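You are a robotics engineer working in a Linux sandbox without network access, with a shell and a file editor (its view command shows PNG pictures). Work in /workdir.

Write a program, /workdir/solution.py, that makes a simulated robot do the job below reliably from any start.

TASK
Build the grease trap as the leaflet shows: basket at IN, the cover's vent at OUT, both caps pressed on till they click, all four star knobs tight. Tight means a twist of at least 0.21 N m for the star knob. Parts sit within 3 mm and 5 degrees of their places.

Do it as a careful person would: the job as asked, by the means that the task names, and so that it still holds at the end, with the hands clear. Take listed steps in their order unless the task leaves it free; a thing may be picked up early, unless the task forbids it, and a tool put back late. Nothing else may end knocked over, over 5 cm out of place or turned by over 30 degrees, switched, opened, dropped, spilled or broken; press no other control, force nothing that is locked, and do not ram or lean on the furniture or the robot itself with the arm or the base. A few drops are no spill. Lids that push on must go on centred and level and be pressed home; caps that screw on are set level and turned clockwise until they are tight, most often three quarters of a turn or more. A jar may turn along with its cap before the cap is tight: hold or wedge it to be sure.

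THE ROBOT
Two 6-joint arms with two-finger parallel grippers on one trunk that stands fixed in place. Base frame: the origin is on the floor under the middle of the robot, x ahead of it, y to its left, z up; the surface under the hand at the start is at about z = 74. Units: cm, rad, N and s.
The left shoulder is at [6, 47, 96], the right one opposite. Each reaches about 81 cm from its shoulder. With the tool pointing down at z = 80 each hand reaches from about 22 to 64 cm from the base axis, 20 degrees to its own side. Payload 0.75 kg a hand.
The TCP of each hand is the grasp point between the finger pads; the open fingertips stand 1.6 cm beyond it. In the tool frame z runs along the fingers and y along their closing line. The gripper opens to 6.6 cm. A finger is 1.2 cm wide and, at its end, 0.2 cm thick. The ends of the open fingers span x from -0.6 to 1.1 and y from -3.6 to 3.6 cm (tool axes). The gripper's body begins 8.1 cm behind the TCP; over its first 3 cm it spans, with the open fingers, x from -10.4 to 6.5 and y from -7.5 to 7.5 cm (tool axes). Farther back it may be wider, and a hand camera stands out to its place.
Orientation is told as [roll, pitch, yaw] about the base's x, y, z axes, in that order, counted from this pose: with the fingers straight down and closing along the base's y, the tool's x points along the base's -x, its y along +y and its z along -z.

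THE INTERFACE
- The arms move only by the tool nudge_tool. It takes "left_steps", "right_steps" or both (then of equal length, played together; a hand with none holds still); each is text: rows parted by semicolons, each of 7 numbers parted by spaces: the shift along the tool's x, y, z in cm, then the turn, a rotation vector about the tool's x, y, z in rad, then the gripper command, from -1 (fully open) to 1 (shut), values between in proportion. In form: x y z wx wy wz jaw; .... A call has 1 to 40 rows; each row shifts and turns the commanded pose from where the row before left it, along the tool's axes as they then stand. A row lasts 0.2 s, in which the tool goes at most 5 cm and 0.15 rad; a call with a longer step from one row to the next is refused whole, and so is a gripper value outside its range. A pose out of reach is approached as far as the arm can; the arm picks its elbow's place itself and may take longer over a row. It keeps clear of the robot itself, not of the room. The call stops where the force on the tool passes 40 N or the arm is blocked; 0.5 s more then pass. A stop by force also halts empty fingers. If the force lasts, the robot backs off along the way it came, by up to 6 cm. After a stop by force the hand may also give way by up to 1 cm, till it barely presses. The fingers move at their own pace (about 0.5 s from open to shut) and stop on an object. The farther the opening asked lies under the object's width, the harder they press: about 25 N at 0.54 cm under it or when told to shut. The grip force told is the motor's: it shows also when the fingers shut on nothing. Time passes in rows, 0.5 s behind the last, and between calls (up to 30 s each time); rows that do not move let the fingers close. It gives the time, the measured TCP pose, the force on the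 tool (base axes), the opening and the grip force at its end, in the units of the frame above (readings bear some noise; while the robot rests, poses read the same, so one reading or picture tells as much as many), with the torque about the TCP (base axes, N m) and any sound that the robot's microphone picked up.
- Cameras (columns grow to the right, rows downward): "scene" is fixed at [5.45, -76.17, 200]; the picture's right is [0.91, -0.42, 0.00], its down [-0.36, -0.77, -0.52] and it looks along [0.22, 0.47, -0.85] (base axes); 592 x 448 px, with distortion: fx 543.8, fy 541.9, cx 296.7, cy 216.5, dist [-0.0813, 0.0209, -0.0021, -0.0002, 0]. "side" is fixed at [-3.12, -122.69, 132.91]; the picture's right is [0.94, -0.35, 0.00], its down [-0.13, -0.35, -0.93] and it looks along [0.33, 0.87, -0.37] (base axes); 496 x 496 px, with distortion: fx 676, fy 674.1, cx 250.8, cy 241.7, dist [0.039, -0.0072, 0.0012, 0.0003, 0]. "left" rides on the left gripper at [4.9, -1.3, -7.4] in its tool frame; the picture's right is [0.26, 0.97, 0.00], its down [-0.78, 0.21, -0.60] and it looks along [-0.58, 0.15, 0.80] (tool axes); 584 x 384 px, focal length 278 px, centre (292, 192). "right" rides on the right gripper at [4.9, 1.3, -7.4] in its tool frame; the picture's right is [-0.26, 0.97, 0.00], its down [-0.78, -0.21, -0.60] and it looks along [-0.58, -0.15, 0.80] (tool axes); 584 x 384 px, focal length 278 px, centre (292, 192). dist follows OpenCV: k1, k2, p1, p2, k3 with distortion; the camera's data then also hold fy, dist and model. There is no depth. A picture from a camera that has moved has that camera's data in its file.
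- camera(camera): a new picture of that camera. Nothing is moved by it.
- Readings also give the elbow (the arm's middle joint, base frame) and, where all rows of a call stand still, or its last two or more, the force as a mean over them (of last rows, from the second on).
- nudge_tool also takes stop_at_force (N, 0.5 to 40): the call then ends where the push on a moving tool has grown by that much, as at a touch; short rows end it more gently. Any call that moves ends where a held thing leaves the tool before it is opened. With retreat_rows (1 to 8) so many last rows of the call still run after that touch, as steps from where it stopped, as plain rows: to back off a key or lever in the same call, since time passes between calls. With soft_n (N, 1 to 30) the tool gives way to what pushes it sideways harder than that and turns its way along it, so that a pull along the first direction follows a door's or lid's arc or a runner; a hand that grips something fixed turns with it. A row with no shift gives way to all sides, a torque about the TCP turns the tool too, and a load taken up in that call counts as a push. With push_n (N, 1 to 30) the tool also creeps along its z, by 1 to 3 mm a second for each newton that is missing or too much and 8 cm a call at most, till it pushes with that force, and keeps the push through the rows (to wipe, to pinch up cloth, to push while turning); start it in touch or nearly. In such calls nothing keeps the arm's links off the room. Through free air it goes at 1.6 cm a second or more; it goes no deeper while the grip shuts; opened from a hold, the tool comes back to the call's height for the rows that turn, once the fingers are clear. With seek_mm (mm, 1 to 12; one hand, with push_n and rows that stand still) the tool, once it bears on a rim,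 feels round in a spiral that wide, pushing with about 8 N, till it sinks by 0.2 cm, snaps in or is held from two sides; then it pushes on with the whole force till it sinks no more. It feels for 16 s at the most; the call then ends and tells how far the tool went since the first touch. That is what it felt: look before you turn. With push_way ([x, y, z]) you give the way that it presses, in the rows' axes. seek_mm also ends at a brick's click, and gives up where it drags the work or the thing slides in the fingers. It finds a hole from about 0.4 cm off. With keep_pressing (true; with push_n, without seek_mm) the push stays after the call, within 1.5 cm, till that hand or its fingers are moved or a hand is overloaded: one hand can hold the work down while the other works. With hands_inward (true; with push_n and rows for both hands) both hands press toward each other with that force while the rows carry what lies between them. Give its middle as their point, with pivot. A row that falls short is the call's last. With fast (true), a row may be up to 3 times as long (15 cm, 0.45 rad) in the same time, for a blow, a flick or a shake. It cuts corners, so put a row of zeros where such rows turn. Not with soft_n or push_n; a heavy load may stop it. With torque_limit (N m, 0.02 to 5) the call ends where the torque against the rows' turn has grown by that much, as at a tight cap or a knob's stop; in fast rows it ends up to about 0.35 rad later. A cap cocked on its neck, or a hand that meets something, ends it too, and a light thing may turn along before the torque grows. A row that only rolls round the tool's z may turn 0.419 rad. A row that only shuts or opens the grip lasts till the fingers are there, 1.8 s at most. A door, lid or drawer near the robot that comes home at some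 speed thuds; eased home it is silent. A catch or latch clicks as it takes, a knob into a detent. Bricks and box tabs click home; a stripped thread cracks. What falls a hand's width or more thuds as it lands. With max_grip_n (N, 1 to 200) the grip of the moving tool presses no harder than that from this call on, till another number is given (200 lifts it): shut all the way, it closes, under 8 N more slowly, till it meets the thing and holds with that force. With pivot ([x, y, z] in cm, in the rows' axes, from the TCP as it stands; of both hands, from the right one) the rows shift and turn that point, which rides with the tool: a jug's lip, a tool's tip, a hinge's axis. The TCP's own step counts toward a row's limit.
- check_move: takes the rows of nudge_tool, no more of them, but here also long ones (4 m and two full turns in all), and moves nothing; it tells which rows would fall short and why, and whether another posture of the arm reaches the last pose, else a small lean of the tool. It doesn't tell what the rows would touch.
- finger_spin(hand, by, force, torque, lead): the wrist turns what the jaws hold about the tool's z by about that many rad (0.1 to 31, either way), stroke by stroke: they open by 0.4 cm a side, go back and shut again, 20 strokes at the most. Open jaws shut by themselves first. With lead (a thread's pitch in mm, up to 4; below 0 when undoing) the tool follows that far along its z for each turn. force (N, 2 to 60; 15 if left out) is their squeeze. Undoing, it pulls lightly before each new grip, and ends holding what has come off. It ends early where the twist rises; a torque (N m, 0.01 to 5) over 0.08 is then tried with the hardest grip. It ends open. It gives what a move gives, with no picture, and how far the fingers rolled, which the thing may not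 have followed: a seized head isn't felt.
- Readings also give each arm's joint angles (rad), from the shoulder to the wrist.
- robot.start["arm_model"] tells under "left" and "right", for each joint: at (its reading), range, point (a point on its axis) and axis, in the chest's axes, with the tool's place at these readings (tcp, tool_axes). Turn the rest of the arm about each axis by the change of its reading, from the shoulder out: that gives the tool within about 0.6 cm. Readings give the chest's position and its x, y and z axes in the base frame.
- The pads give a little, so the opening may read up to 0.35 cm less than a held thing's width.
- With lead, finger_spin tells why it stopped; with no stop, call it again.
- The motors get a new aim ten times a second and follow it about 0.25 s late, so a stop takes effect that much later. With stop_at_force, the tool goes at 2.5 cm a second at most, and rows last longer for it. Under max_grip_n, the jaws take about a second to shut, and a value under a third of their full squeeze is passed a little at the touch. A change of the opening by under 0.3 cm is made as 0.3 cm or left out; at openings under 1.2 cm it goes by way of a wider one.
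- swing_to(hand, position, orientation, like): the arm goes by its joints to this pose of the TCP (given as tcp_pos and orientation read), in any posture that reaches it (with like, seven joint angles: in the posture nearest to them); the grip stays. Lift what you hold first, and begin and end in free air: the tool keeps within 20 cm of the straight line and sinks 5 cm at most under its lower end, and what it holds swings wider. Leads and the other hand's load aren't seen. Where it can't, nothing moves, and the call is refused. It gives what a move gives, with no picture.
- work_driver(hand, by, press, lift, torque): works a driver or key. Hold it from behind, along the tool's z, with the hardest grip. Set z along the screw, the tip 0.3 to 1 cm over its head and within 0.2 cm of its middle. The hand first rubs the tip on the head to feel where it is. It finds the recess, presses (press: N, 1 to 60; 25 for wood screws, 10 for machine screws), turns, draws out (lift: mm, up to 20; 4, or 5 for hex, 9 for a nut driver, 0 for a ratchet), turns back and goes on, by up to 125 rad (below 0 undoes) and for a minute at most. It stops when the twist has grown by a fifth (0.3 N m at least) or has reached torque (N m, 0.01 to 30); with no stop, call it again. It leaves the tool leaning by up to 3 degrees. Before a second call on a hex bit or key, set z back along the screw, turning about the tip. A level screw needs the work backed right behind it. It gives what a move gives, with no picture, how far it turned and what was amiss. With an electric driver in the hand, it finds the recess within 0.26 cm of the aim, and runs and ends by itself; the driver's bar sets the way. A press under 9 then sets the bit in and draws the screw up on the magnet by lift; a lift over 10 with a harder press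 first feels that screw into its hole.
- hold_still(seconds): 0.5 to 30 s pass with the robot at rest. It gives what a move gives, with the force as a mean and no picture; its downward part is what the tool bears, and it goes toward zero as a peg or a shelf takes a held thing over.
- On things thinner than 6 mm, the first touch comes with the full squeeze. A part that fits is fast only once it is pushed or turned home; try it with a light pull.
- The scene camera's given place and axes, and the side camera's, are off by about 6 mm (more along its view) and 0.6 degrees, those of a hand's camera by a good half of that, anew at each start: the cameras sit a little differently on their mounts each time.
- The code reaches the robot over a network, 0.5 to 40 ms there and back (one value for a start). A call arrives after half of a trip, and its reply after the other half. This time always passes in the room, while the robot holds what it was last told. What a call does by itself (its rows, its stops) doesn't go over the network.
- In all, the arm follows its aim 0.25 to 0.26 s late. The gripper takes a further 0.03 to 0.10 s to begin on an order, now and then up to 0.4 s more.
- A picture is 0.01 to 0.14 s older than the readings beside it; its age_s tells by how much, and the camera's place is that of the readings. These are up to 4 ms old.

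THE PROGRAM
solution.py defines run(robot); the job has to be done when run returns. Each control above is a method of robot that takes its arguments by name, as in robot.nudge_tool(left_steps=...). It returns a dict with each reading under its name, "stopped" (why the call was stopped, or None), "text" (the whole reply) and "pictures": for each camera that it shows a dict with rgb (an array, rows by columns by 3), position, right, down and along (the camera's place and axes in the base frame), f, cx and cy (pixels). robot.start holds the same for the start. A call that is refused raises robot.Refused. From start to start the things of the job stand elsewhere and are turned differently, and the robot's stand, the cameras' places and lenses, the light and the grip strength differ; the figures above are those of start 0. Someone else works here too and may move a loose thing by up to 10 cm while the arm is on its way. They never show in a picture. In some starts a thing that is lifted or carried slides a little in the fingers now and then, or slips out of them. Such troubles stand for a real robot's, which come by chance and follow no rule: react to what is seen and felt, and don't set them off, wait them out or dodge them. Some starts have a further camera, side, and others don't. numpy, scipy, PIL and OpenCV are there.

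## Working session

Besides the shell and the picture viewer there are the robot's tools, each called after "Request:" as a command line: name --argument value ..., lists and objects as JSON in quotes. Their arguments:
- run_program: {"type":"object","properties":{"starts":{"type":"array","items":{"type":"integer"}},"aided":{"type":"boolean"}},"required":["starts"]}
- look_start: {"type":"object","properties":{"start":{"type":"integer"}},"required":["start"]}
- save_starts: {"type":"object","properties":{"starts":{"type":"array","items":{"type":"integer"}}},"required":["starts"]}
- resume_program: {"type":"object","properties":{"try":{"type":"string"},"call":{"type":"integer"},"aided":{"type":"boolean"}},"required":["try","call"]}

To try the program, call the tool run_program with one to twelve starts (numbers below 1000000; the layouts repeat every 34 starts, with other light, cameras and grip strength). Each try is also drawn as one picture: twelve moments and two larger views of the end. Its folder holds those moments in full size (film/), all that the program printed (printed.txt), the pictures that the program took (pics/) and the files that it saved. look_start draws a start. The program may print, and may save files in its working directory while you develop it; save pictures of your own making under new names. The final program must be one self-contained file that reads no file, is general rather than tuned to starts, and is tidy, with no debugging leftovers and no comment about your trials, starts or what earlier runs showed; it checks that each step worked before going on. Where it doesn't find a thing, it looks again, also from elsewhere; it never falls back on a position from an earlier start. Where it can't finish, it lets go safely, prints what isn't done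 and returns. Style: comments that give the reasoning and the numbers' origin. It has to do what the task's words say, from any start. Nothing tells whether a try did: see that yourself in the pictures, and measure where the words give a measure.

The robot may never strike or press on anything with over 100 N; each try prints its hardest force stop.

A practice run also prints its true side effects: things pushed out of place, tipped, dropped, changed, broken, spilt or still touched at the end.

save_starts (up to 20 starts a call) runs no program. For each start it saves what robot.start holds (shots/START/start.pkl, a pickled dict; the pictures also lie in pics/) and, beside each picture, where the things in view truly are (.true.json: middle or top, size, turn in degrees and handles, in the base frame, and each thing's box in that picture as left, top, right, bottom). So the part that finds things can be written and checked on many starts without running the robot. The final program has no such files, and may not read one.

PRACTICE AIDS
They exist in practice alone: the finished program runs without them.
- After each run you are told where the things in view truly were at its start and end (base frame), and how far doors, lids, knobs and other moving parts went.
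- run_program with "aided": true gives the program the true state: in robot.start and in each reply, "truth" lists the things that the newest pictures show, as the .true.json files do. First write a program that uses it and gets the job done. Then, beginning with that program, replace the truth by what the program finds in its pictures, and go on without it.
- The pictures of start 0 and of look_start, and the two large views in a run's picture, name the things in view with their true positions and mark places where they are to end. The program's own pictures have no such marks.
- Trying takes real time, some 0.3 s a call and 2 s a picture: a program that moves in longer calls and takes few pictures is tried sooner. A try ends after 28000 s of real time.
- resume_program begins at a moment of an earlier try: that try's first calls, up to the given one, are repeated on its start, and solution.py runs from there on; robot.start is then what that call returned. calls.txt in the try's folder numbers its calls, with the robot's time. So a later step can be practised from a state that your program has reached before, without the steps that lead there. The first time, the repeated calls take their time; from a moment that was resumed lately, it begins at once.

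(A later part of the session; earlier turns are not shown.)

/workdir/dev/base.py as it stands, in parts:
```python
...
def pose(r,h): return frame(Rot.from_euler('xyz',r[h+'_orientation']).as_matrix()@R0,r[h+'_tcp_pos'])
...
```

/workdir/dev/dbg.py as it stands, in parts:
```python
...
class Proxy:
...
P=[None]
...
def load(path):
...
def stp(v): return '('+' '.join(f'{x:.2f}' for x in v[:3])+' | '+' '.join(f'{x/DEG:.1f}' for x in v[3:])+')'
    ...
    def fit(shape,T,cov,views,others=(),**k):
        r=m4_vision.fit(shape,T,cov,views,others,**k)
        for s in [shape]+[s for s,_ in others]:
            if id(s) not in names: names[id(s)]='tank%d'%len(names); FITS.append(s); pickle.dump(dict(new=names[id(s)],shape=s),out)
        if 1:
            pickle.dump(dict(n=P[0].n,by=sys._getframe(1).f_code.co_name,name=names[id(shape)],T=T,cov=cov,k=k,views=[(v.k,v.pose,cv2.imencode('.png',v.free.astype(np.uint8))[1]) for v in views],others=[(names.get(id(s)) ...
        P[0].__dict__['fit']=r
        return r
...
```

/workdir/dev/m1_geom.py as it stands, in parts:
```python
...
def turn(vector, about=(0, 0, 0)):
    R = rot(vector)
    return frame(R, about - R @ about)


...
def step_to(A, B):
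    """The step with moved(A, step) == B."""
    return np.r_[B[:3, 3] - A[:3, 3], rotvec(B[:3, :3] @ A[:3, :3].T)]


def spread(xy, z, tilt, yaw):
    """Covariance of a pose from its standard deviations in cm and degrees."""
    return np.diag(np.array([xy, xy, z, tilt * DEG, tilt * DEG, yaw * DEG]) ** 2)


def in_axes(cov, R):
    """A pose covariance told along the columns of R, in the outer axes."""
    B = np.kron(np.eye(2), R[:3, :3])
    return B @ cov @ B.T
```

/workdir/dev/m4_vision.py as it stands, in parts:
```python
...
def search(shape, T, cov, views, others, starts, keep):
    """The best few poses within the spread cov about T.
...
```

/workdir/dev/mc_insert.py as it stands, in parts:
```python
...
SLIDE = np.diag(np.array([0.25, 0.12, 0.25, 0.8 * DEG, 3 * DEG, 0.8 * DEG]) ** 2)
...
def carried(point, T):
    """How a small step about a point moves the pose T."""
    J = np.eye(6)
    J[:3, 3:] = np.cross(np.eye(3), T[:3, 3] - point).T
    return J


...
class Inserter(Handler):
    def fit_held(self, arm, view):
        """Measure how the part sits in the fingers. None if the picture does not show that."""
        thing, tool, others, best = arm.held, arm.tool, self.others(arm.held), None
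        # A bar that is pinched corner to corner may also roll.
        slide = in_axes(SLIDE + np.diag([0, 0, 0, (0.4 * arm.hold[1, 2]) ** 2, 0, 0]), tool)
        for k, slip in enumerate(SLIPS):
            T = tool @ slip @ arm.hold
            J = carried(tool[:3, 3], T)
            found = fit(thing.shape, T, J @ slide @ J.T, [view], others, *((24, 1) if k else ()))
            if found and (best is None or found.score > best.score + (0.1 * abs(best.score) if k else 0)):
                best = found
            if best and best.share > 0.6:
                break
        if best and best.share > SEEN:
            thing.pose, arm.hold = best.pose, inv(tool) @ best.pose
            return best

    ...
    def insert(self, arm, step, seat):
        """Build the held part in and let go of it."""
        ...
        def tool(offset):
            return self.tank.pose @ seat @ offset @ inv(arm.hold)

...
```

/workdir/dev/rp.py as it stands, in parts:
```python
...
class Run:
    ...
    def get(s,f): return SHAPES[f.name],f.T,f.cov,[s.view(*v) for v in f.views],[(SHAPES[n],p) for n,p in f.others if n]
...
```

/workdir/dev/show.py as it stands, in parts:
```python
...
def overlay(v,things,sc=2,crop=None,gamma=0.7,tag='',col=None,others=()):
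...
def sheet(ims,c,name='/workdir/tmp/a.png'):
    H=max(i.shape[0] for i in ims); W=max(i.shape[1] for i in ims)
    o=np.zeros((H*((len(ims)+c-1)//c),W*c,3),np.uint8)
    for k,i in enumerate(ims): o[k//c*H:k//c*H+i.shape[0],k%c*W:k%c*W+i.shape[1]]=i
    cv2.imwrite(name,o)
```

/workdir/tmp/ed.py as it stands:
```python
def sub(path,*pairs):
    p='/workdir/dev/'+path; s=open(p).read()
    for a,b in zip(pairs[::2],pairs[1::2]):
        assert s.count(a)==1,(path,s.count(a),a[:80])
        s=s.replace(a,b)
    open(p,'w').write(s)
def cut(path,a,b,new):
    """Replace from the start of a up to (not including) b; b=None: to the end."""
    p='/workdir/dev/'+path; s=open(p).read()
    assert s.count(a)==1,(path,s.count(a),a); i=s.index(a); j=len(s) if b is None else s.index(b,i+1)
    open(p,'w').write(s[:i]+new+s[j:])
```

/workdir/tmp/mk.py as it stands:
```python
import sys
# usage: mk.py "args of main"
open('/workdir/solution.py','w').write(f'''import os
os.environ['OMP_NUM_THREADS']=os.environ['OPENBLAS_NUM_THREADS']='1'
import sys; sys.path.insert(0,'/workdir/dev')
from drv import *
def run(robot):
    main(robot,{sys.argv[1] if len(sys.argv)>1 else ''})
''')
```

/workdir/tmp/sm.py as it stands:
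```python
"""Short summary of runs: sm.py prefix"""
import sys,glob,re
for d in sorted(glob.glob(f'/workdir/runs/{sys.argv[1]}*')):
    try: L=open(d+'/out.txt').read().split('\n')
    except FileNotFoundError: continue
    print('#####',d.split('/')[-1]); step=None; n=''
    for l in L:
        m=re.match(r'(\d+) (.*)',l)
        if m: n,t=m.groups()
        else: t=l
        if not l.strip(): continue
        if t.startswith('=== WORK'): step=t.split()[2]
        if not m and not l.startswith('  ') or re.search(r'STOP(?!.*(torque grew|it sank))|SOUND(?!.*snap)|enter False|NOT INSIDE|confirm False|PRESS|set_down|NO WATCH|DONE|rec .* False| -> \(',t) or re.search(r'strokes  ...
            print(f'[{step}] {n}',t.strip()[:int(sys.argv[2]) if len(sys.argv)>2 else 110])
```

```bash
cd /workdir; export OMP_NUM_THREADS=1; cat > tmp/t36.py <<'EOF'
import sys; sys.path.insert(0,'dev')
from rp import *
def fh(sh,tool,hold,view,others):
    best=None; t0=time.time()
    knob=sh is SHAPES['star knob']
    slide=in_axes(SLIDE,tool)+(sh.radius<3)*in_axes(spread(0,0,4,8),tool@hold)
    turns=[turn(k*20*DEG*Z) for k in ((0,-1,1) if knob else (0,))]
    for k,(slip,way) in enumerate(product(SLIPS,turns)):
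        T=tool@slip@hold@way; J=carried(tool[:3,3],T)
        found=fit(sh,T,J@slide@J.T,[view],others,*((24,1) if k else ()))
        if found and (best is None or found.score>best.score+(0.1*abs(best.score) if k else 0)): best=found
        if best and best.share>0.6: break
    print(k,round(best.share,2),best.count,stp(step_to(hold,inv(tool)@best.pose)),'%.1fs'%(time.time()-t0)); return best
ims=[]
for run,ns in (('029_start16',(572,584,595)),('029_start0',(302,313))):
    R=Run(run)
    import dbg; dbg.P[0]=SimpleNamespace(n=0); w=dbg.load(sorted(glob.glob(R.d+'/ck_*.pkl'))[0])
    for n in ns:
        f=[f for f in R.fits if f.n==n and f.by=='fit_held'][0]; sh,T,cov,views,others=R.get(f)
        arm=w.left if 'knob' in f.name else w.right; tool=views[0].pose@inv(arm.mount)
        b=fh(sh,tool,inv(tool)@T,views[0],others); ims.append(overlay(views[0],[(sh,b.pose)],3 if 'knob' in f.name else 1.15,[210,110,340,230] if 'knob' in f.name else [120,17,460,330],tag=str(n),others=[]))
sheet(ims,3)
EOF
python tmp/t36.py
```

```text
0 0.71 97 (0.03 0.15 0.02 | -4.3 0.3 -0.7) 0.0s
0 0.7 85 (-0.13 -0.04 0.16 | 1.4 4.5 -16.1) 0.0s
0 0.69 86 (-0.13 -0.03 0.16 | 0.9 4.6 -16.2) 0.0s
116 0.73 203 (3.47 -0.03 -1.33 | 1.0 38.2 -0.4) 1.6s
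116 0.72 199 (3.45 -0.04 -1.32 | 1.0 37.8 -0.3) 1.4s
```

View /workdir/tmp/a.png

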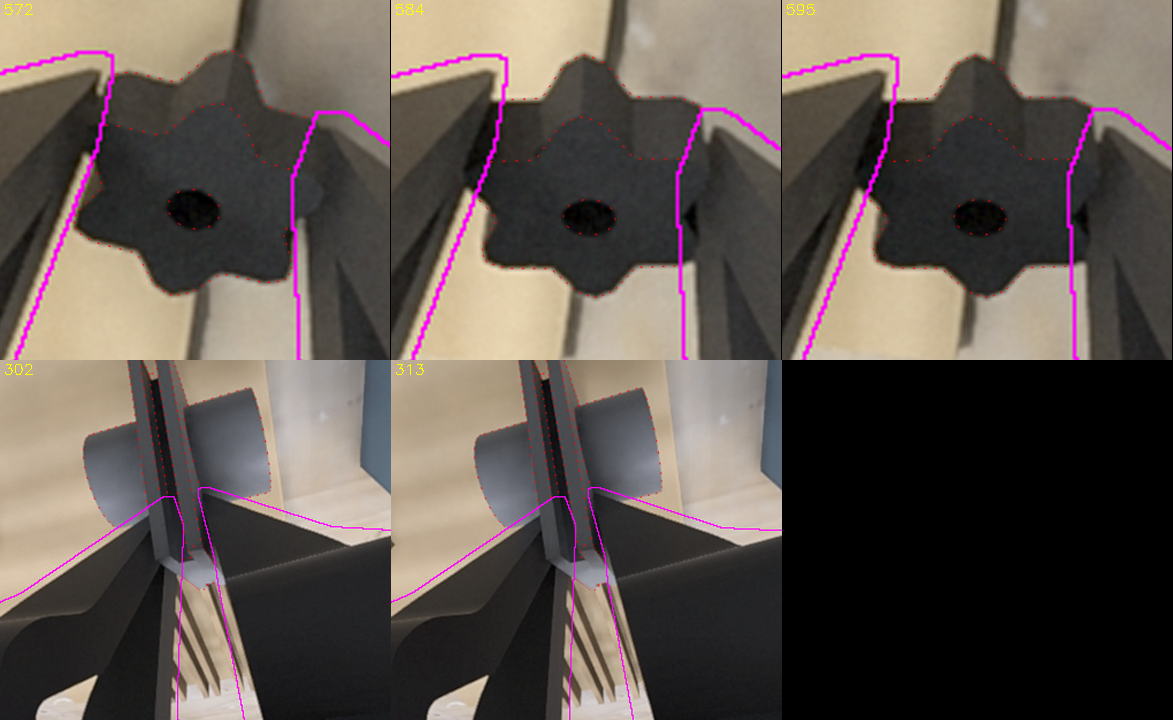

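```bash
cd /workdir; export OMP_NUM_THREADS=1; python - <<'EOF'
import sys; sys.path.insert(0,'tmp')
from ed import *
sub('mc_insert.py',"""        # A bar that is pinched corner to corner may also roll.
        slide = in_axes(SLIDE + np.diag([0, 0, 0, (0.4 * arm.hold[1, 2]) ** 2, 0, 0]), tool)
""","""        # A bar that is pinched corner to corner may also roll, and a small part may settle any way round.
        slide = in_axes(SLIDE + np.diag([0, 0, 0, (0.4 * arm.hold[1, 2]) ** 2, 0, 0]), tool)
        slide += (thing.shape.radius < 3) * in_axes(spread(0, 0, 4, 8), tool @ arm.hold)
""")
s=open('tmp/sm.py').read()
s=s.replace("enter False|","enter False|peck False|").replace(" or re.search(r'strokes \\w+ lean -?[1-9]',t)","")
open('tmp/sm.py','w').write(s)
EOF
cat tmp/sm.py | tail -3; python tmp/mk.py "skip=8"; cat solution.py
```

```text
        if t.startswith('=== WORK'): step=t.split()[2]
        if not m and not l.startswith('  ') or re.search(r'STOP(?!.*(torque grew|it sank))|SOUND(?!.*snap)|enter False|peck False|NOT INSIDE|confirm False|PRESS|set_down|NO WATCH|DONE|rec .* False| -> \(',t):
            print(f'[{step}] {n}',t.strip()[:int(sys.argv[2]) if len(sys.argv)>2 else 110])
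import os
os.environ['OMP_NUM_THREADS']=os.environ['OPENBLAS_NUM_THREADS']='1'
import sys; sys.path.insert(0,'/workdir/dev')
from drv import *
def run(robot):
    main(robot,skip=8)
```

Request:
run_program --starts '[0,1,16,14]' --aided true

```text
start 0: the program ran to its end; ended at 253 s after 84 calls; force stops 0; side effects: gt lid is still touched; picture: runs/031_start0/film.png
truly, at the start (base frame, cm): grease trap tank middle [42.5, -2.2, 81.2], turned -126.0 degrees; strainer basket middle [53.1, -48.1, 80.6], turned -124.0 degrees; weir plate middle [52.5, -23.4, 80.9], turned -90.0 degrees; scum plate middle [52.5, -30.6, 80.9], turned -90.0 degrees; weir plate middle [52.5, -27.0, 80.9], turned -90.0 degrees; scum plate middle [52.5, -34.2, 80.9], turned -90.0 degrees; inlet pipe middle [36.0, -25.9, 79.2], turned -90.0 degrees; outlet tee middle [33.2, -47.0, 77.1], turned -124.0 degrees; grease trap cover middle [50.5, 30.0, 76.8], turned -90.0 degrees; rodding cap middle [32.8, 23.4, 75.9], turned -33.0 degrees; star knob middle [36.5, 44.9, 74.9], turned 75.0 degrees; star knob middle [28.2, 43.0, 75.1], turned 156.0 degrees; star knob middle [37.5, 34.4, 75.6], turned 180.0 degrees; star knob middle [31.3, 34.4, 75.6], turned 180.0 degrees; vent cap middle [32.1, 17.9, 75.6], turned 170.0 degrees; lid board middle [45.0, 30.0, 74.4], turned -90.0 degrees
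truly, at the end (base frame, cm): grease trap tank middle [33.2, -3.2, 81.2], turned -89.0 degrees; strainer basket middle [53.1, -48.1, 80.6], turned -124.0 degrees; weir plate middle [52.5, -23.4, 80.9], turned -90.0 degrees; scum plate middle [52.5, -30.6, 80.9], turned -90.0 degrees; weir plate middle [52.5, -27.0, 80.9], turned -90.0 degrees; scum plate middle [52.5, -34.2, 80.9], turned -90.0 degrees; inlet pipe middle [36.0, -25.9, 79.2], turned -90.0 degrees; outlet tee middle [33.2, -47.0, 77.1], turned -124.0 degrees; grease trap cover middle [50.3, 30.0, 77.9], turned -90.0 degrees; rodding cap middle [32.8, 23.4, 75.9], turned -33.0 degrees; star knob middle [36.5, 44.9, 74.9], turned 75.0 degrees; star knob middle [28.2, 43.0, 75.1], turned 156.0 degrees; star knob middle [37.5, 34.4, 75.6], turned 180.0 degrees; star knob middle [31.3, 34.4, 75.6], turned 180.0 degrees; vent cap middle [32.1, 17.9, 75.6], turned 170.0 degrees; lid board middle [45.0, 30.0, 74.4], turned -90.0 degrees

start 1: the program ran to its end; ended at 229 s after 80 calls; force stops 0; side effects: gt lid is still touched; picture: runs/031_start1/film.png
truly, at the start (base frame, cm): grease trap tank middle [49.9, -3.4, 81.2], turned -1.0 degrees; strainer basket middle [70.7, -50.3, 79.9], turned -91.0 degrees; weir plate middle [62.5, -23.4, 80.9], turned -90.0 degrees; scum plate middle [62.5, -30.6, 80.9], turned -90.0 degrees; weir plate middle [62.5, -27.0, 80.9], turned -90.0 degrees; scum plate middle [62.5, -34.2, 80.9], turned -90.0 degrees; inlet pipe middle [46.0, -25.9, 79.2], turned -90.0 degrees; outlet tee middle [58.5, -50.6, 76.8], turned 45.0 degrees; grease trap cover middle [67.8, 32.8, 76.8], turned -19.0 degrees; rodding cap middle [41.6, 26.3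, 75.9], turned 179.0 degrees; star knob middle [47.0, 41.7, 75.6], turned 179.0 degrees; star knob middle [41.0, 50.0, 74.8], turned -42.0 degrees; star knob middle [46.8, 35.1, 75.6], turned 179.0 degrees; star knob middle [40.6, 35.3, 75.6], turned 179.0 degrees; vent cap middle [43.9, 17.1, 75.6], turned -127.0 degrees
truly, at the end (base frame, cm): grease trap tank middle [48.3, -1.5, 81.2], turned -39.0 degrees; strainer basket middle [70.7, -50.3, 79.9], turned -91.0 degrees; weir plate middle [62.5, -23.4, 80.9], turned -90.0 degrees; scum plate middle [62.5, -30.6, 80.9], turned -90.0 degrees; weir plate middle [62.5, -27.0, 80.9], turned -90.0 degrees; scum plate middle [62.5, -34.2, 80.9], turned -90.0 degrees; inlet pipe middle [46.0, -25.9, 79.2], turned -90.0 degrees; outlet tee middle [58.5, -50.6, 76.8], turned 45.0 degrees; grease trap cover middle [67.2, 32.9, 77.0], turned -19.0 degrees; rodding cap middle [41.6, 26.3, 75.9], turned 179.0 degrees; star knob middle [47.0, 41.7, 75.6], turned 179.0 degrees; star knob middle [41.0, 50.0, 74.8], turned -42.0 degrees; star knob middle [46.8, 35.1, 75.6], turned 179.0 degrees; star knob middle [40.6, 35.3, 75.6], turned 179.0 degrees; vent cap middle [43.9, 17.1, 75.6], turned -127.0 degrees; lid board middle [54.2, 30.6, 74.4], turned -91.0 degrees

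start 16: the program ran to its end; ended at 215 s after 67 calls; force stops 0; side effects: gt lid is still touched; picture: runs/031_start16/film.png
truly, at the start (base frame, cm): grease trap tank middle [44.8, 5.1, 81.2], turned -86.0 degrees; strainer basket middle [59.9, -35.8, 80.7], turned -142.0 degrees; weir plate middle [52.5, -13.4, 80.9], turned -90.0 degrees; scum plate middle [52.5, -20.6, 80.9], turned -90.0 degrees; weir plate middle [52.5, -17.0, 80.9], turned -90.0 degrees; scum plate middle [52.5, -24.2, 80.9], turned -90.0 degrees; inlet pipe middle [36.0, -15.9, 79.2], turned -90.0 degrees; outlet tee middle [28.8, -35.4, 76.8], turned 92.0 degrees; grease trap cover middle [50.5, 40.0, 76.8], turned -90.0 degrees; rodding cap middle [32.5, 35.5, 75.9], turned -180.0 degrees; star knob middle [36.3, 59.4, 74.8], turned -79.0 degrees; star knob middle [29.7, 58.6, 74.8], turned 66.0 degrees; star knob middle [36.6, 47.5, 75.6], turned 176.0 degrees; star knob middle [29.3, 44.1, 75.6], turned -38.0 degrees; vent cap middle [31.5, 28.4, 75.6], turned 179.0 degrees; lid board middle [45.0, 40.0, 74.4], turned -90.0 degrees
truly, at the end (base frame, cm): grease trap tank middle [44.8, 5.1, 81.2], turned -86.0 degrees; strainer basket middle [59.9, -35.8, 80.7], turned -142.0 degrees; weir plate middle [52.5, -13.4, 80.9], turned -90.0 degrees; scum plate middle [52.5, -20.6, 80.9], turned -90.0 degrees; weir plate middle [52.5, -17.0, 80.9], turned -90.0 degrees; scum plate middle [52.5, -24.2, 80.9], turned -90.0 degrees; inlet pipe middle [36.0, -15.9, 79.2], turned -90.0 degrees; outlet tee middle [28.8, -35.4, 76.8], turned 92.0 degrees; grease trap cover middle [50.1, 40.0, 77.9], turned -90.0 degrees; rodding cap middle [32.5, 35.5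, 75.9], turned 180.0 degrees; star knob middle [36.3, 59.4, 74.8], turned -79.0 degrees; star knob middle [29.7, 58.6, 74.8], turned 66.0 degrees; star knob middle [36.6, 47.5, 75.6], turned 176.0 degrees; star knob middle [29.3, 44.1, 75.6], turned -38.0 degrees; vent cap middle [31.5, 28.4, 75.6], turned 179.0 degrees; lid board middle [45.0, 40.0, 74.4], turned -90.0 degrees

start 14: the program ran to its end; ended at 1685 s after 689 calls; force stops 0; side effects: none; picture: runs/031_start14/film.png
truly, at the start (base frame, cm): grease trap tank middle [45.8, -1.7, 81.2], turned -102.0 degrees; strainer basket middle [64.7, -45.3, 80.7], turned -107.0 degrees; weir plate middle [57.1, -23.0, 80.9], turned -91.0 degrees; scum plate middle [57.0, -30.2, 80.9], turned -91.0 degrees; weir plate middle [57.1, -26.6, 80.9], turned -91.0 degrees; scum plate middle [57.0, -33.8, 80.9], turned -91.0 degrees; inlet pipe middle [40.6, -25.3, 79.2], turned -91.0 degrees; outlet tee middle [46.9, -53.1, 76.8], turned 33.0 degrees; grease trap cover middle [60.3, 28.8, 76.8], turned 166.0 degrees; rodding cap middle [37.5, 25.5, 75.9], turned 180.0 degrees; star knob middle [42.5, 41.0, 75.6], turned 180.0 degrees; star knob middle [33.0, 41.0, 75.1], turned -90.0 degrees; star knob middle [42.5, 34.4, 75.6], turned 180.0 degrees; star knob middle [34.2, 31.1, 75.6], turned -73.0 degrees; vent cap middle [36.1, 16.7, 75.6], turned -72.0 degrees; lid board middle [50.0, 30.0, 74.4], turned -90.0 degrees
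truly, at the end (base frame, cm): grease trap tank middle [44.3, -6.7, 81.2], turned 159.0 degrees; strainer basket middle [64.7, -45.3, 80.7], turned -107.0 degrees; weir plate middle [57.1, -23.0, 80.9], turned -91.0 degrees; scum plate middle [57.0, -30.2, 80.9], turned -91.0 degrees; weir plate middle [57.1, -26.6, 80.9], turned -91.0 degrees; scum plate middle [57.0, -33.8, 80.9], turned -91.0 degrees; inlet pipe middle [40.6, -25.3, 79.2], turned -91.0 degrees; outlet tee middle [46.9, -53.1, 76.8], turned 33.0 degrees; grease trap cover middle [44.2, -6.8, 89.0], turned 159.0 degrees; rodding cap middle [37.5, 25.5, 75.9], turned 180.0 degrees; star knob middle [50.4, -18.6, 88.3], turned 10.0 degrees; star knob middle [32.0, -10.3, 88.5], turned -24.0 degrees; star knob middle [38.1, 5.2, 88.3], turned 123.0 degrees; star knob middle [56.8, -2.0, 88.3], turned 158.0 degrees; vent cap middle [36.1, 16.7, 75.6], turned -72.0 degrees
```

```bash
cd /workdir; python tmp/sm.py 031 160; for s in 0 1 16; do tail -12 runs/031_start$s/out.txt; done; grep -E "peck|screwed|strokes|station" runs/031_start14/out.txt | cut -c1-260
```

```text
##### 031_start0
[0] 58 station (42.3,-2.4,-127) -> (33.0,-3.5,-90)
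[0] 84 TypeError: record.<locals>.fit() takes from 4 to 5 positional arguments but 7 were given
##### 031_start1
[0] 55 station (49.8,-3.8,-2) -> (48.0,-2.0,-40)
[0] 80 TypeError: record.<locals>.fit() takes from 4 to 5 positional arguments but 7 were given
##### 031_start14
[0] 58 station (46.5,-2.2,-103) -> (39.0,-0.5,-90)
[2] 261 peck False 14 (0.67 0.25 0.82) (0.04 -0.29 0.88) (-0.07 -0.01 0.88) (0.01 -0.10 0.86) (0.02 -0.01 0.88) (0.15 0.11 0.87) (-0.11 0.24 0.88) (0.01 0.13 0.89) (0.1
[2] 276 station (38.8,0.2,-85) -> (45.0,-6.5,160)
[4] 528 peck False 14 (0.71 0.10 0.95) (-0.27 -0.02 0.95) (-0.07 0.12 0.99) (0.06 -0.03 0.96) (-0.11 -0.20 0.92) (-0.05 0.05 1.02) (0.10 0.14 0.97) (-0.00 -0.21 1.06) (
[4] 560 peck False 14 (0.56 0.21 0.95) (-0.11 -0.01 0.89) (0.10 0.00 1.03) (0.05 0.10 0.94) (0.07 -0.30 0.97) (-0.08 -0.03 0.97) (0.01 -0.13 0.97) (-0.18 0.14 0.97) (0.
[4] 592 peck False 14 (0.54 0.09 0.97) (-0.01 -0.02 0.89) (-0.03 0.17 1.00) (0.12 0.02 0.99) (-0.24 -0.01 1.00) (0.16 -0.19 1.05) (-0.09 -0.21 1.00) (-0.00 0.09 1.04) (
[4] 616 confirm False 0.06 n241 (9.96 8.92 13.85 y59.0 t1.4) E[ 0.52 -0.61  0.46] Y-24 T16 | tank (44.86 -7.28 74.33 y158.5 t0.1) E[ 0.67 -0.47  0.16] Y159 T0
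[4] 621 confirm False 0.09 n210 (10.09 8.87 13.76 y65.5 t0.6) E[ 0.52 -0.61  0.46] Y-24 T16 | tank (44.80 -7.24 74.20 y158.2 t0.1) E[ 0.59 -0.47  0.03] Y159 T0
[4] 621 star knob: the star knob is not seen in its place
[4] 629 rec star knob False (32.51 -10.91 88.16 y-147.3 t0.3) E[ 0.52 -0.61  0.46] Y-24 T16
[4] 629 star knob: the star knob is nowhere to be seen
[4] 665 rec star knob False (32.51 -10.91 88.16 y-147.3 t0.3) E[ 0.52 -0.61  0.46] Y-24 T16
[4] 665 star knob: the right hand has no place to look from
[4] 677 star knob: the right hand has no place to look from
[4] 681 star knob: the right hand has no place to look from
[4] 685 star knob: the right hand has no place to look from
[4] 689 star knob: the right hand has no place to look from
[4] 689 m1_geom.Setback: 7 tries were in vain
##### 031_start16
[0] 67 TypeError: record.<locals>.fit() takes from 4 to 5 positional arguments but 7 were given
    ~~~~~~~~~~~^^^^^^^^^^^^^^^^^^^^^^^^^^^^^^^^^^^^^^^^^^^^^^^^^^^^^^^^^^^^^^^^^^^^^^^^^^^^^^^^^
  File "/workdir/dev/dbg.py", line 63, in g
    r=f(self,*a,**k)
  File "/workdir/dev/mc_insert.py", line 144, in insert
    if not self.fit_held(arm, self.picture(arm)):
           ~~~~~~~~~~~~~^^^^^^^^^^^^^^^^^^^^^^^^
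  File "/workdir/dev/dbg.py", line 63, in g
    r=f(self,*a,**k)
  File "/workdir/dev/mc_insert.py", line 46, in fit_held
    found = fit(thing.shape, T, J @ slide @ J.T, [view], others, *((24, 1) if k else ()))
TypeError: record.<locals>.fit() takes from 4 to 5 positional arguments but 7 were given

    ~~~~~~~~~~~^^^^^^^^^^^^^^^^^^^^^^^^^^^^^^^^^^^^^^^^^^^^^^^^^^^^^^^^^^^^^^^^^^^^^^^^^^^^^^^^^
  File "/workdir/dev/dbg.py", line 63, in g
    r=f(self,*a,**k)
  File "/workdir/dev/mc_insert.py", line 144, in insert
    if not self.fit_held(arm, self.picture(arm)):
           ~~~~~~~~~~~~~^^^^^^^^^^^^^^^^^^^^^^^^
  File "/workdir/dev/dbg.py", line 63, in g
    r=f(self,*a,**k)
  File "/workdir/dev/mc_insert.py", line 46, in fit_held
    found = fit(thing.shape, T, J @ slide @ J.T, [view], others, *((24, 1) if k else ()))
TypeError: record.<locals>.fit() takes from 4 to 5 positional arguments but 7 were given

    ~~~~~~~~~~~^^^^^^^^^^^^^^^^^^^^^^^^^^^^^^^^^^^^^^^^^^^^^^^^^^^^^^^^^^^^^^^^^^^^^^^^^^^^^^^^^
  File "/workdir/dev/dbg.py", line 63, in g
    r=f(self,*a,**k)
  File "/workdir/dev/mc_insert.py", line 144, in insert
    if not self.fit_held(arm, self.picture(arm)):
           ~~~~~~~~~~~~~^^^^^^^^^^^^^^^^^^^^^^^^
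  File "/workdir/dev/dbg.py", line 63, in g
    r=f(self,*a,**k)
  File "/workdir/dev/mc_insert.py", line 46, in fit_held
    found = fit(thing.shape, T, J @ slide @ J.T, [view], others, *((24, 1) if k else ()))
TypeError: record.<locals>.fit() takes from 4 to 5 positional arguments but 7 were given

58  station (46.5,-2.2,-103) -> (39.0,-0.5,-90)
107  station (39.5,-0.3,-87) -> None
136   peck True 5 (0.39 -0.19 0.85) (-0.01 -0.03 0.81) (0.03 0.18 0.87) (0.25 0.04 0.85) (-0.11 0.05 0.53) | (-0.07 0.08 0.53 y-33.8 t0.5)
140  strokes left range 325
140  station (39.3,-0.1,-87) -> None
140  strokes left range 325
211  screwed (-10.00 -8.90 13.29 y-121.5 t0.0) E[ 0.71 -0.4   0.07] Y-88 T0
215  station (39.3,-0.3,-87) -> None
261   peck False 14 (0.67 0.25 0.82) (0.04 -0.29 0.88) (-0.07 -0.01 0.88) (0.01 -0.10 0.86) (0.02 -0.01 0.88) (0.15 0.11 0.87) (-0.11 0.24 0.88) (0.01 0.13 0.89) (0.17 -0.13 0.90) (-0.20 0.02 0.90) (-0.18 -0.10 0.88) (0.32 -0.12 0.87) (0.17 0.08 0.69) (-0.17 -
272   peck True 3 (0.55 -0.03 0.94) (0.05 -0.01 0.96) (-0.20 0.03 0.62) | (-0.27 0.07 0.61 y-34.4 t0.1)
276  strokes right range 325
276  station (38.8,0.2,-85) -> (45.0,-6.5,160)
300  strokes right range 325
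375  screwed (-10.00 8.90 13.44 y91.1 t0.0) E[ 0.56 -0.8  -0.01] Y11 T0
379  station (45.3,-7.1,160) -> None
401   peck True 3 (0.58 -0.05 1.18) (-0.02 -0.08 1.21) (0.08 0.13 0.85) | (0.04 0.20 0.83 y-34.2 t1.0)
405  strokes left range 325
405  station (45.3,-7.0,159) -> None
405  strokes left range 325
477  screwed (10.00 -8.90 13.38 y24.6 t0.0) E[ 0.68 -0.45  0.07] Y124 T0
481  station (45.3,-7.2,158) -> None
528   peck False 14 (0.71 0.10 0.95) (-0.27 -0.02 0.95) (-0.07 0.12 0.99) (0.06 -0.03 0.96) (-0.11 -0.20 0.92) (-0.05 0.05 1.02) (0.10 0.14 0.97) (-0.00 -0.21 1.06) (0.30 -0.15 1.12) (0.14 0.10 0.94) (-0.05 -0.03 0.98) (0.28 -0.16 1.05) (-0.02 -0.07 1.02) (0.1
560   peck False 14 (0.56 0.21 0.95) (-0.11 -0.01 0.89) (0.10 0.00 1.03) (0.05 0.10 0.94) (0.07 -0.30 0.97) (-0.08 -0.03 0.97) (0.01 -0.13 0.97) (-0.18 0.14 0.97) (0.17 -0.09 0.98) (0.16 0.09 1.02) (-0.05 0.21 1.04) (-0.15 -0.09 1.06) (-0.17 -0.21 0.92) (0.08 
592   peck False 14 (0.54 0.09 0.97) (-0.01 -0.02 0.89) (-0.03 0.17 1.00) (0.12 0.02 0.99) (-0.24 -0.01 1.00) (0.16 -0.19 1.05) (-0.09 -0.21 1.00) (-0.00 0.09 1.04) (-0.13 -0.09 0.99) (0.05 -0.08 1.00) (-0.17 0.16 0.99) (0.04 0.07 0.98) (0.23 0.16 1.01) (0.32 
612   peck True 7 (0.56 0.13 0.99) (-0.07 -0.09 0.86) (-0.01 0.03 0.99) (0.13 -0.02 1.03) (-0.07 0.15 1.03) (0.06 -0.12 0.99) (-0.19 -0.11 0.76) | (-0.28 -0.09 0.64 y-34.2 t0.3)
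```

```bash
cd /workdir; export OMP_NUM_THREADS=1; python - <<'EOF'
import sys; sys.path.insert(0,'tmp')
from ed import *
sub('mc_insert.py',"[view], others, *((24, 1) if k else ()))","[view], others, starts=24 if k else 48, keep=1 if k else 3)")
EOF
awk '$1>=477 && $1<=630' runs/031_start14/out.txt | cut -c1-330; awk '$1>=211 && $1<=276' runs/031_start14/out.txt | cut -c1-400
```

```text
477    knob (10.00 -8.90 13.38 y24.6 t0.0) [([38.6, 5.2, 88.3], 124.0)]
477  screwed (10.00 -8.90 13.38 y24.6 t0.0) E[ 0.68 -0.45  0.07] Y124 T0
477 === WORK 4 star knob
477 CK step4 1231s cpu64
481  rec star knob True (34.50 40.67 74.36 y141.9 t34.1) E[ 1.06 -0.4  -0.08] Y-90 T34
481  station (45.3,-7.2,158) -> None
481  take left star knob 166
489   took 2.84 lean 11 E[ 1.   -0.49 -0.02] Y-90 T34
490  insert left lean 39
490 CK insert4 1255s cpu69
491   held 0.84 n84 hold [-0.91  0.06  1.63] 37 2.84
496   held 0.76 n85 hold [-0.91  0.06  1.55] 37 2.83
497   sight (10.03 8.42 15.66 y90.8 t2.4) E[ 0.69 -0.46  0.08] Y10 T3 | tank E[ 0.7  -0.61 -0.04] Y159 T0
499   held 0.71 n85 hold [-0.9   0.06  1.55] 38 2.83
500   sight (10.08 9.02 14.59 y89.6 t0.0) E[ 0.66 -0.46  0.13] Y8 T1 | tank E[ 0.75 -0.59  0.07] Y159 T0
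528   peck False 14 (0.71 0.10 0.95) (-0.27 -0.02 0.95) (-0.07 0.12 0.99) (0.06 -0.03 0.96) (-0.11 -0.20 0.92) (-0.05 0.05 1.02) (0.10 0.14 0.97) (-0.00 -0.21 1.06) (0.30 -0.15 1.12) (0.14 0.10 0.94) (-0.05 -0.03 0.98) (0.28 -0.16 1.05) (-0.02 -0.07 1.02) (0.15 -0.10 0.92) | (0.15 -0.10 0.92 y0.3 t0.7)
531   held 0.68 n83 hold [-0.92  0.06  1.49] 37 2.79
532   sight (9.79 8.95 15.07 y91.8 t0.9) E[ 0.7  -0.43  0.11] Y10 T1 | tank E[ 0.73 -0.56  0.06] Y159 T0
560   peck False 14 (0.56 0.21 0.95) (-0.11 -0.01 0.89) (0.10 0.00 1.03) (0.05 0.10 0.94) (0.07 -0.30 0.97) (-0.08 -0.03 0.97) (0.01 -0.13 0.97) (-0.18 0.14 0.97) (0.17 -0.09 0.98) (0.16 0.09 1.02) (-0.05 0.21 1.04) (-0.15 -0.09 1.06) (-0.17 -0.21 0.92) (0.08 0.25 0.95) | (0.08 0.25 0.95 y0.5 t0.7)
563   held 0.70 n82 hold [-0.92  0.03  1.49] 37 2.77
564   sight (9.51 9.09 14.89 y91.5 t1.4) E[ 0.7  -0.38  0.12] Y10 T1 | tank E[ 0.67 -0.51  0.06] Y158 T0
592   peck False 14 (0.54 0.09 0.97) (-0.01 -0.02 0.89) (-0.03 0.17 1.00) (0.12 0.02 0.99) (-0.24 -0.01 1.00) (0.16 -0.19 1.05) (-0.09 -0.21 1.00) (-0.00 0.09 1.04) (-0.13 -0.09 0.99) (0.05 -0.08 1.00) (-0.17 0.16 0.99) (0.04 0.07 0.98) (0.23 0.16 1.01) (0.32 -0.12 0.98) | (0.32 -0.12 0.98 y-0.1 t0.6)
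595   held 0.71 n80 hold [-0.96  0.05  1.48] 37 2.75
596   sight (9.56 9.00 14.73 y91.1 t0.5) E[ 0.65 -0.46  0.06] Y9 T1 | tank E[ 0.68 -0.54  0.05] Y157 T0
612   peck True 7 (0.56 0.13 0.99) (-0.07 -0.09 0.86) (-0.01 0.03 0.99) (0.13 -0.02 1.03) (-0.07 0.15 1.03) (0.06 -0.12 0.99) (-0.19 -0.11 0.76) | (-0.28 -0.09 0.64 y-34.2 t0.3)
612   release (10.09 8.62 13.94 y55.8 t0.3) [-5.2  8.2  0.4] 2.72
616   confirm False 0.06 n241 (9.96 8.92 13.85 y59.0 t1.4) E[ 0.52 -0.61  0.46] Y-24 T16 | tank (44.86 -7.28 74.33 y158.5 t0.1) E[ 0.67 -0.47  0.16] Y159 T0
621   confirm False 0.09 n210 (10.09 8.87 13.76 y65.5 t0.6) E[ 0.52 -0.61  0.46] Y-24 T16 | tank (44.80 -7.24 74.20 y158.2 t0.1) E[ 0.59 -0.47  0.03] Y159 T0
621  RECOVER False
625  rec closed tank True (44.84 -7.24 74.15 y158.3 t0.1) E[ 0.65 -0.47 -0.02] Y159 T0
625 === WORK 4 star knob
625 CK step4 1544s cpu72
629  rec star knob False (32.51 -10.91 88.16 y-147.3 t0.3) E[ 0.52 -0.61  0.46] Y-24 T16
211    knob (-10.00 -8.90 13.29 y-121.5 t0.0) [([29.2, 9.6, 88.3], -88.0)]
211  screwed (-10.00 -8.90 13.29 y-121.5 t0.0) E[ 0.71 -0.4   0.07] Y-88 T0
211 === WORK 2 star knob
211 CK step2 579s cpu49
215  rec star knob True (43.65 40.56 74.78 y-0.5 t0.0) E[ 1.15 -0.44 -0.02] Y180 T0
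215  station (39.3,-0.3,-87) -> None
215  take left star knob 113
223   took 2.72 lean 7 E[ 1.   -0.5   0.01] Y180 T0
224  insert left lean 7
224 CK insert2 601s cpu52
225   held 0.88 n97 hold [-0.12 -0.02  2.07] -7 2.72
229   held 0.92 n96 hold [-0.02 -0.02  2.29] -11 2.72
230   sight (-10.06 8.97 16.85 y60.2 t3.2) E[ 0.79 -0.54 -0.03] Y154 T4 | tank E[ 0.67 -0.46  0.06] Y-87 T0
232   held 0.88 n96 hold [-0.03 -0.03  2.27] -10 2.72
233   sight (-10.07 8.94 13.82 y59.6 t0.3) E[ 0.69 -0.49 -0.03] Y154 T0 | tank E[ 0.57 -0.48  0.07] Y-86 T0
261   peck False 14 (0.67 0.25 0.82) (0.04 -0.29 0.88) (-0.07 -0.01 0.88) (0.01 -0.10 0.86) (0.02 -0.01 0.88) (0.15 0.11 0.87) (-0.11 0.24 0.88) (0.01 0.13 0.89) (0.17 -0.13 0.90) (-0.20 0.02 0.90) (-0.18 -0.10 0.88) (0.32 -0.12 0.87) (0.17 0.08 0.69) (-0.17 -0.15 0.80) | (-0.17 -0.15 0.80 y-0.0 t0.5)
264   held 0.92 n95 hold [-0.1  -0.02  2.3 ] -7 2.72
265   sight (-9.21 9.61 14.97 y58.3 t2.5) E[ 0.76 -0.52  0.02] Y154 T2 | tank E[ 0.62 -0.45  0.  ] Y-84 T0
272   peck True 3 (0.55 -0.03 0.94) (0.05 -0.01 0.96) (-0.20 0.03 0.62) | (-0.27 0.07 0.61 y-34.4 t0.1)
272   release (-10.20 8.70 13.91 y25.6 t0.1) [-7.6  4.5  0.7] 2.72
276   confirm True 0.72 n256 (-10.09 8.80 13.92 y25.4 t0.5) E[ 0.96 -0.58 -0.05] Y121 T0 | tank (38.82 0.20 74.14 y-84.9 t0.3) E[ 0.69 -0.33 -0.03] Y-84 T0
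276  strokes right range 325
276  station (38.8,0.2,-85) -> (45.0,-6.5,160)
```

```bash
cd /workdir; export OMP_NUM_THREADS=1; python dev/rp.py 031_start14 2 3 595.0:150,60,430,300 596.2:150,60,430,300 616:150,60,430,300 621:150,60,430,300 2>&1 | tail -30
```

```text
595 0 fit_held star knob 1 ('(32.85 -11.46 88.97 y-112.0 t0.4)', np.float64(0.71), 80)
596 0 sight tank17 1 ('(45.13 -6.82 74.33 y157.0 t0.0)', np.float64(0.87), 48)
596 1 sight tank17 1 ('(45.17 -6.94 74.21 y156.9 t0.1)', np.float64(0.78), 36)
596 2 sight star knob 1 ('(32.83 -11.37 89.04 y-112.0 t0.5)', np.float64(0.55), 68)
616 0 register tank17 2 ('(44.86 -7.28 74.33 y158.5 t0.1)', np.float64(0.68), 194)
616 1 register tank17 1 ('(44.83 -7.36 74.14 y158.4 t0.0)', np.float64(0.73), 114)
616 2 register tank17 1 ('(44.80 -7.23 74.29 y158.5 t0.1)', np.float64(0.82), 85)
616 3 confirm star knob 2 ('(32.33 -11.92 88.20 y-142.5 t1.4)', np.float64(0.06), 241)
621 0 register tank17 2 ('(44.80 -7.24 74.20 y158.2 t0.1)', np.float64(0.66), 325)
621 1 register tank17 1 ('(44.76 -7.24 74.22 y158.3 t0.2)', np.float64(0.67), 268)
621 2 register tank17 1 ('(44.84 -7.24 74.22 y158.2 t0.1)', np.float64(0.7), 54)
621 3 confirm star knob 2 ('(32.13 -11.78 87.94 y-136.2 t0.6)', np.float64(0.09), 210)
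```

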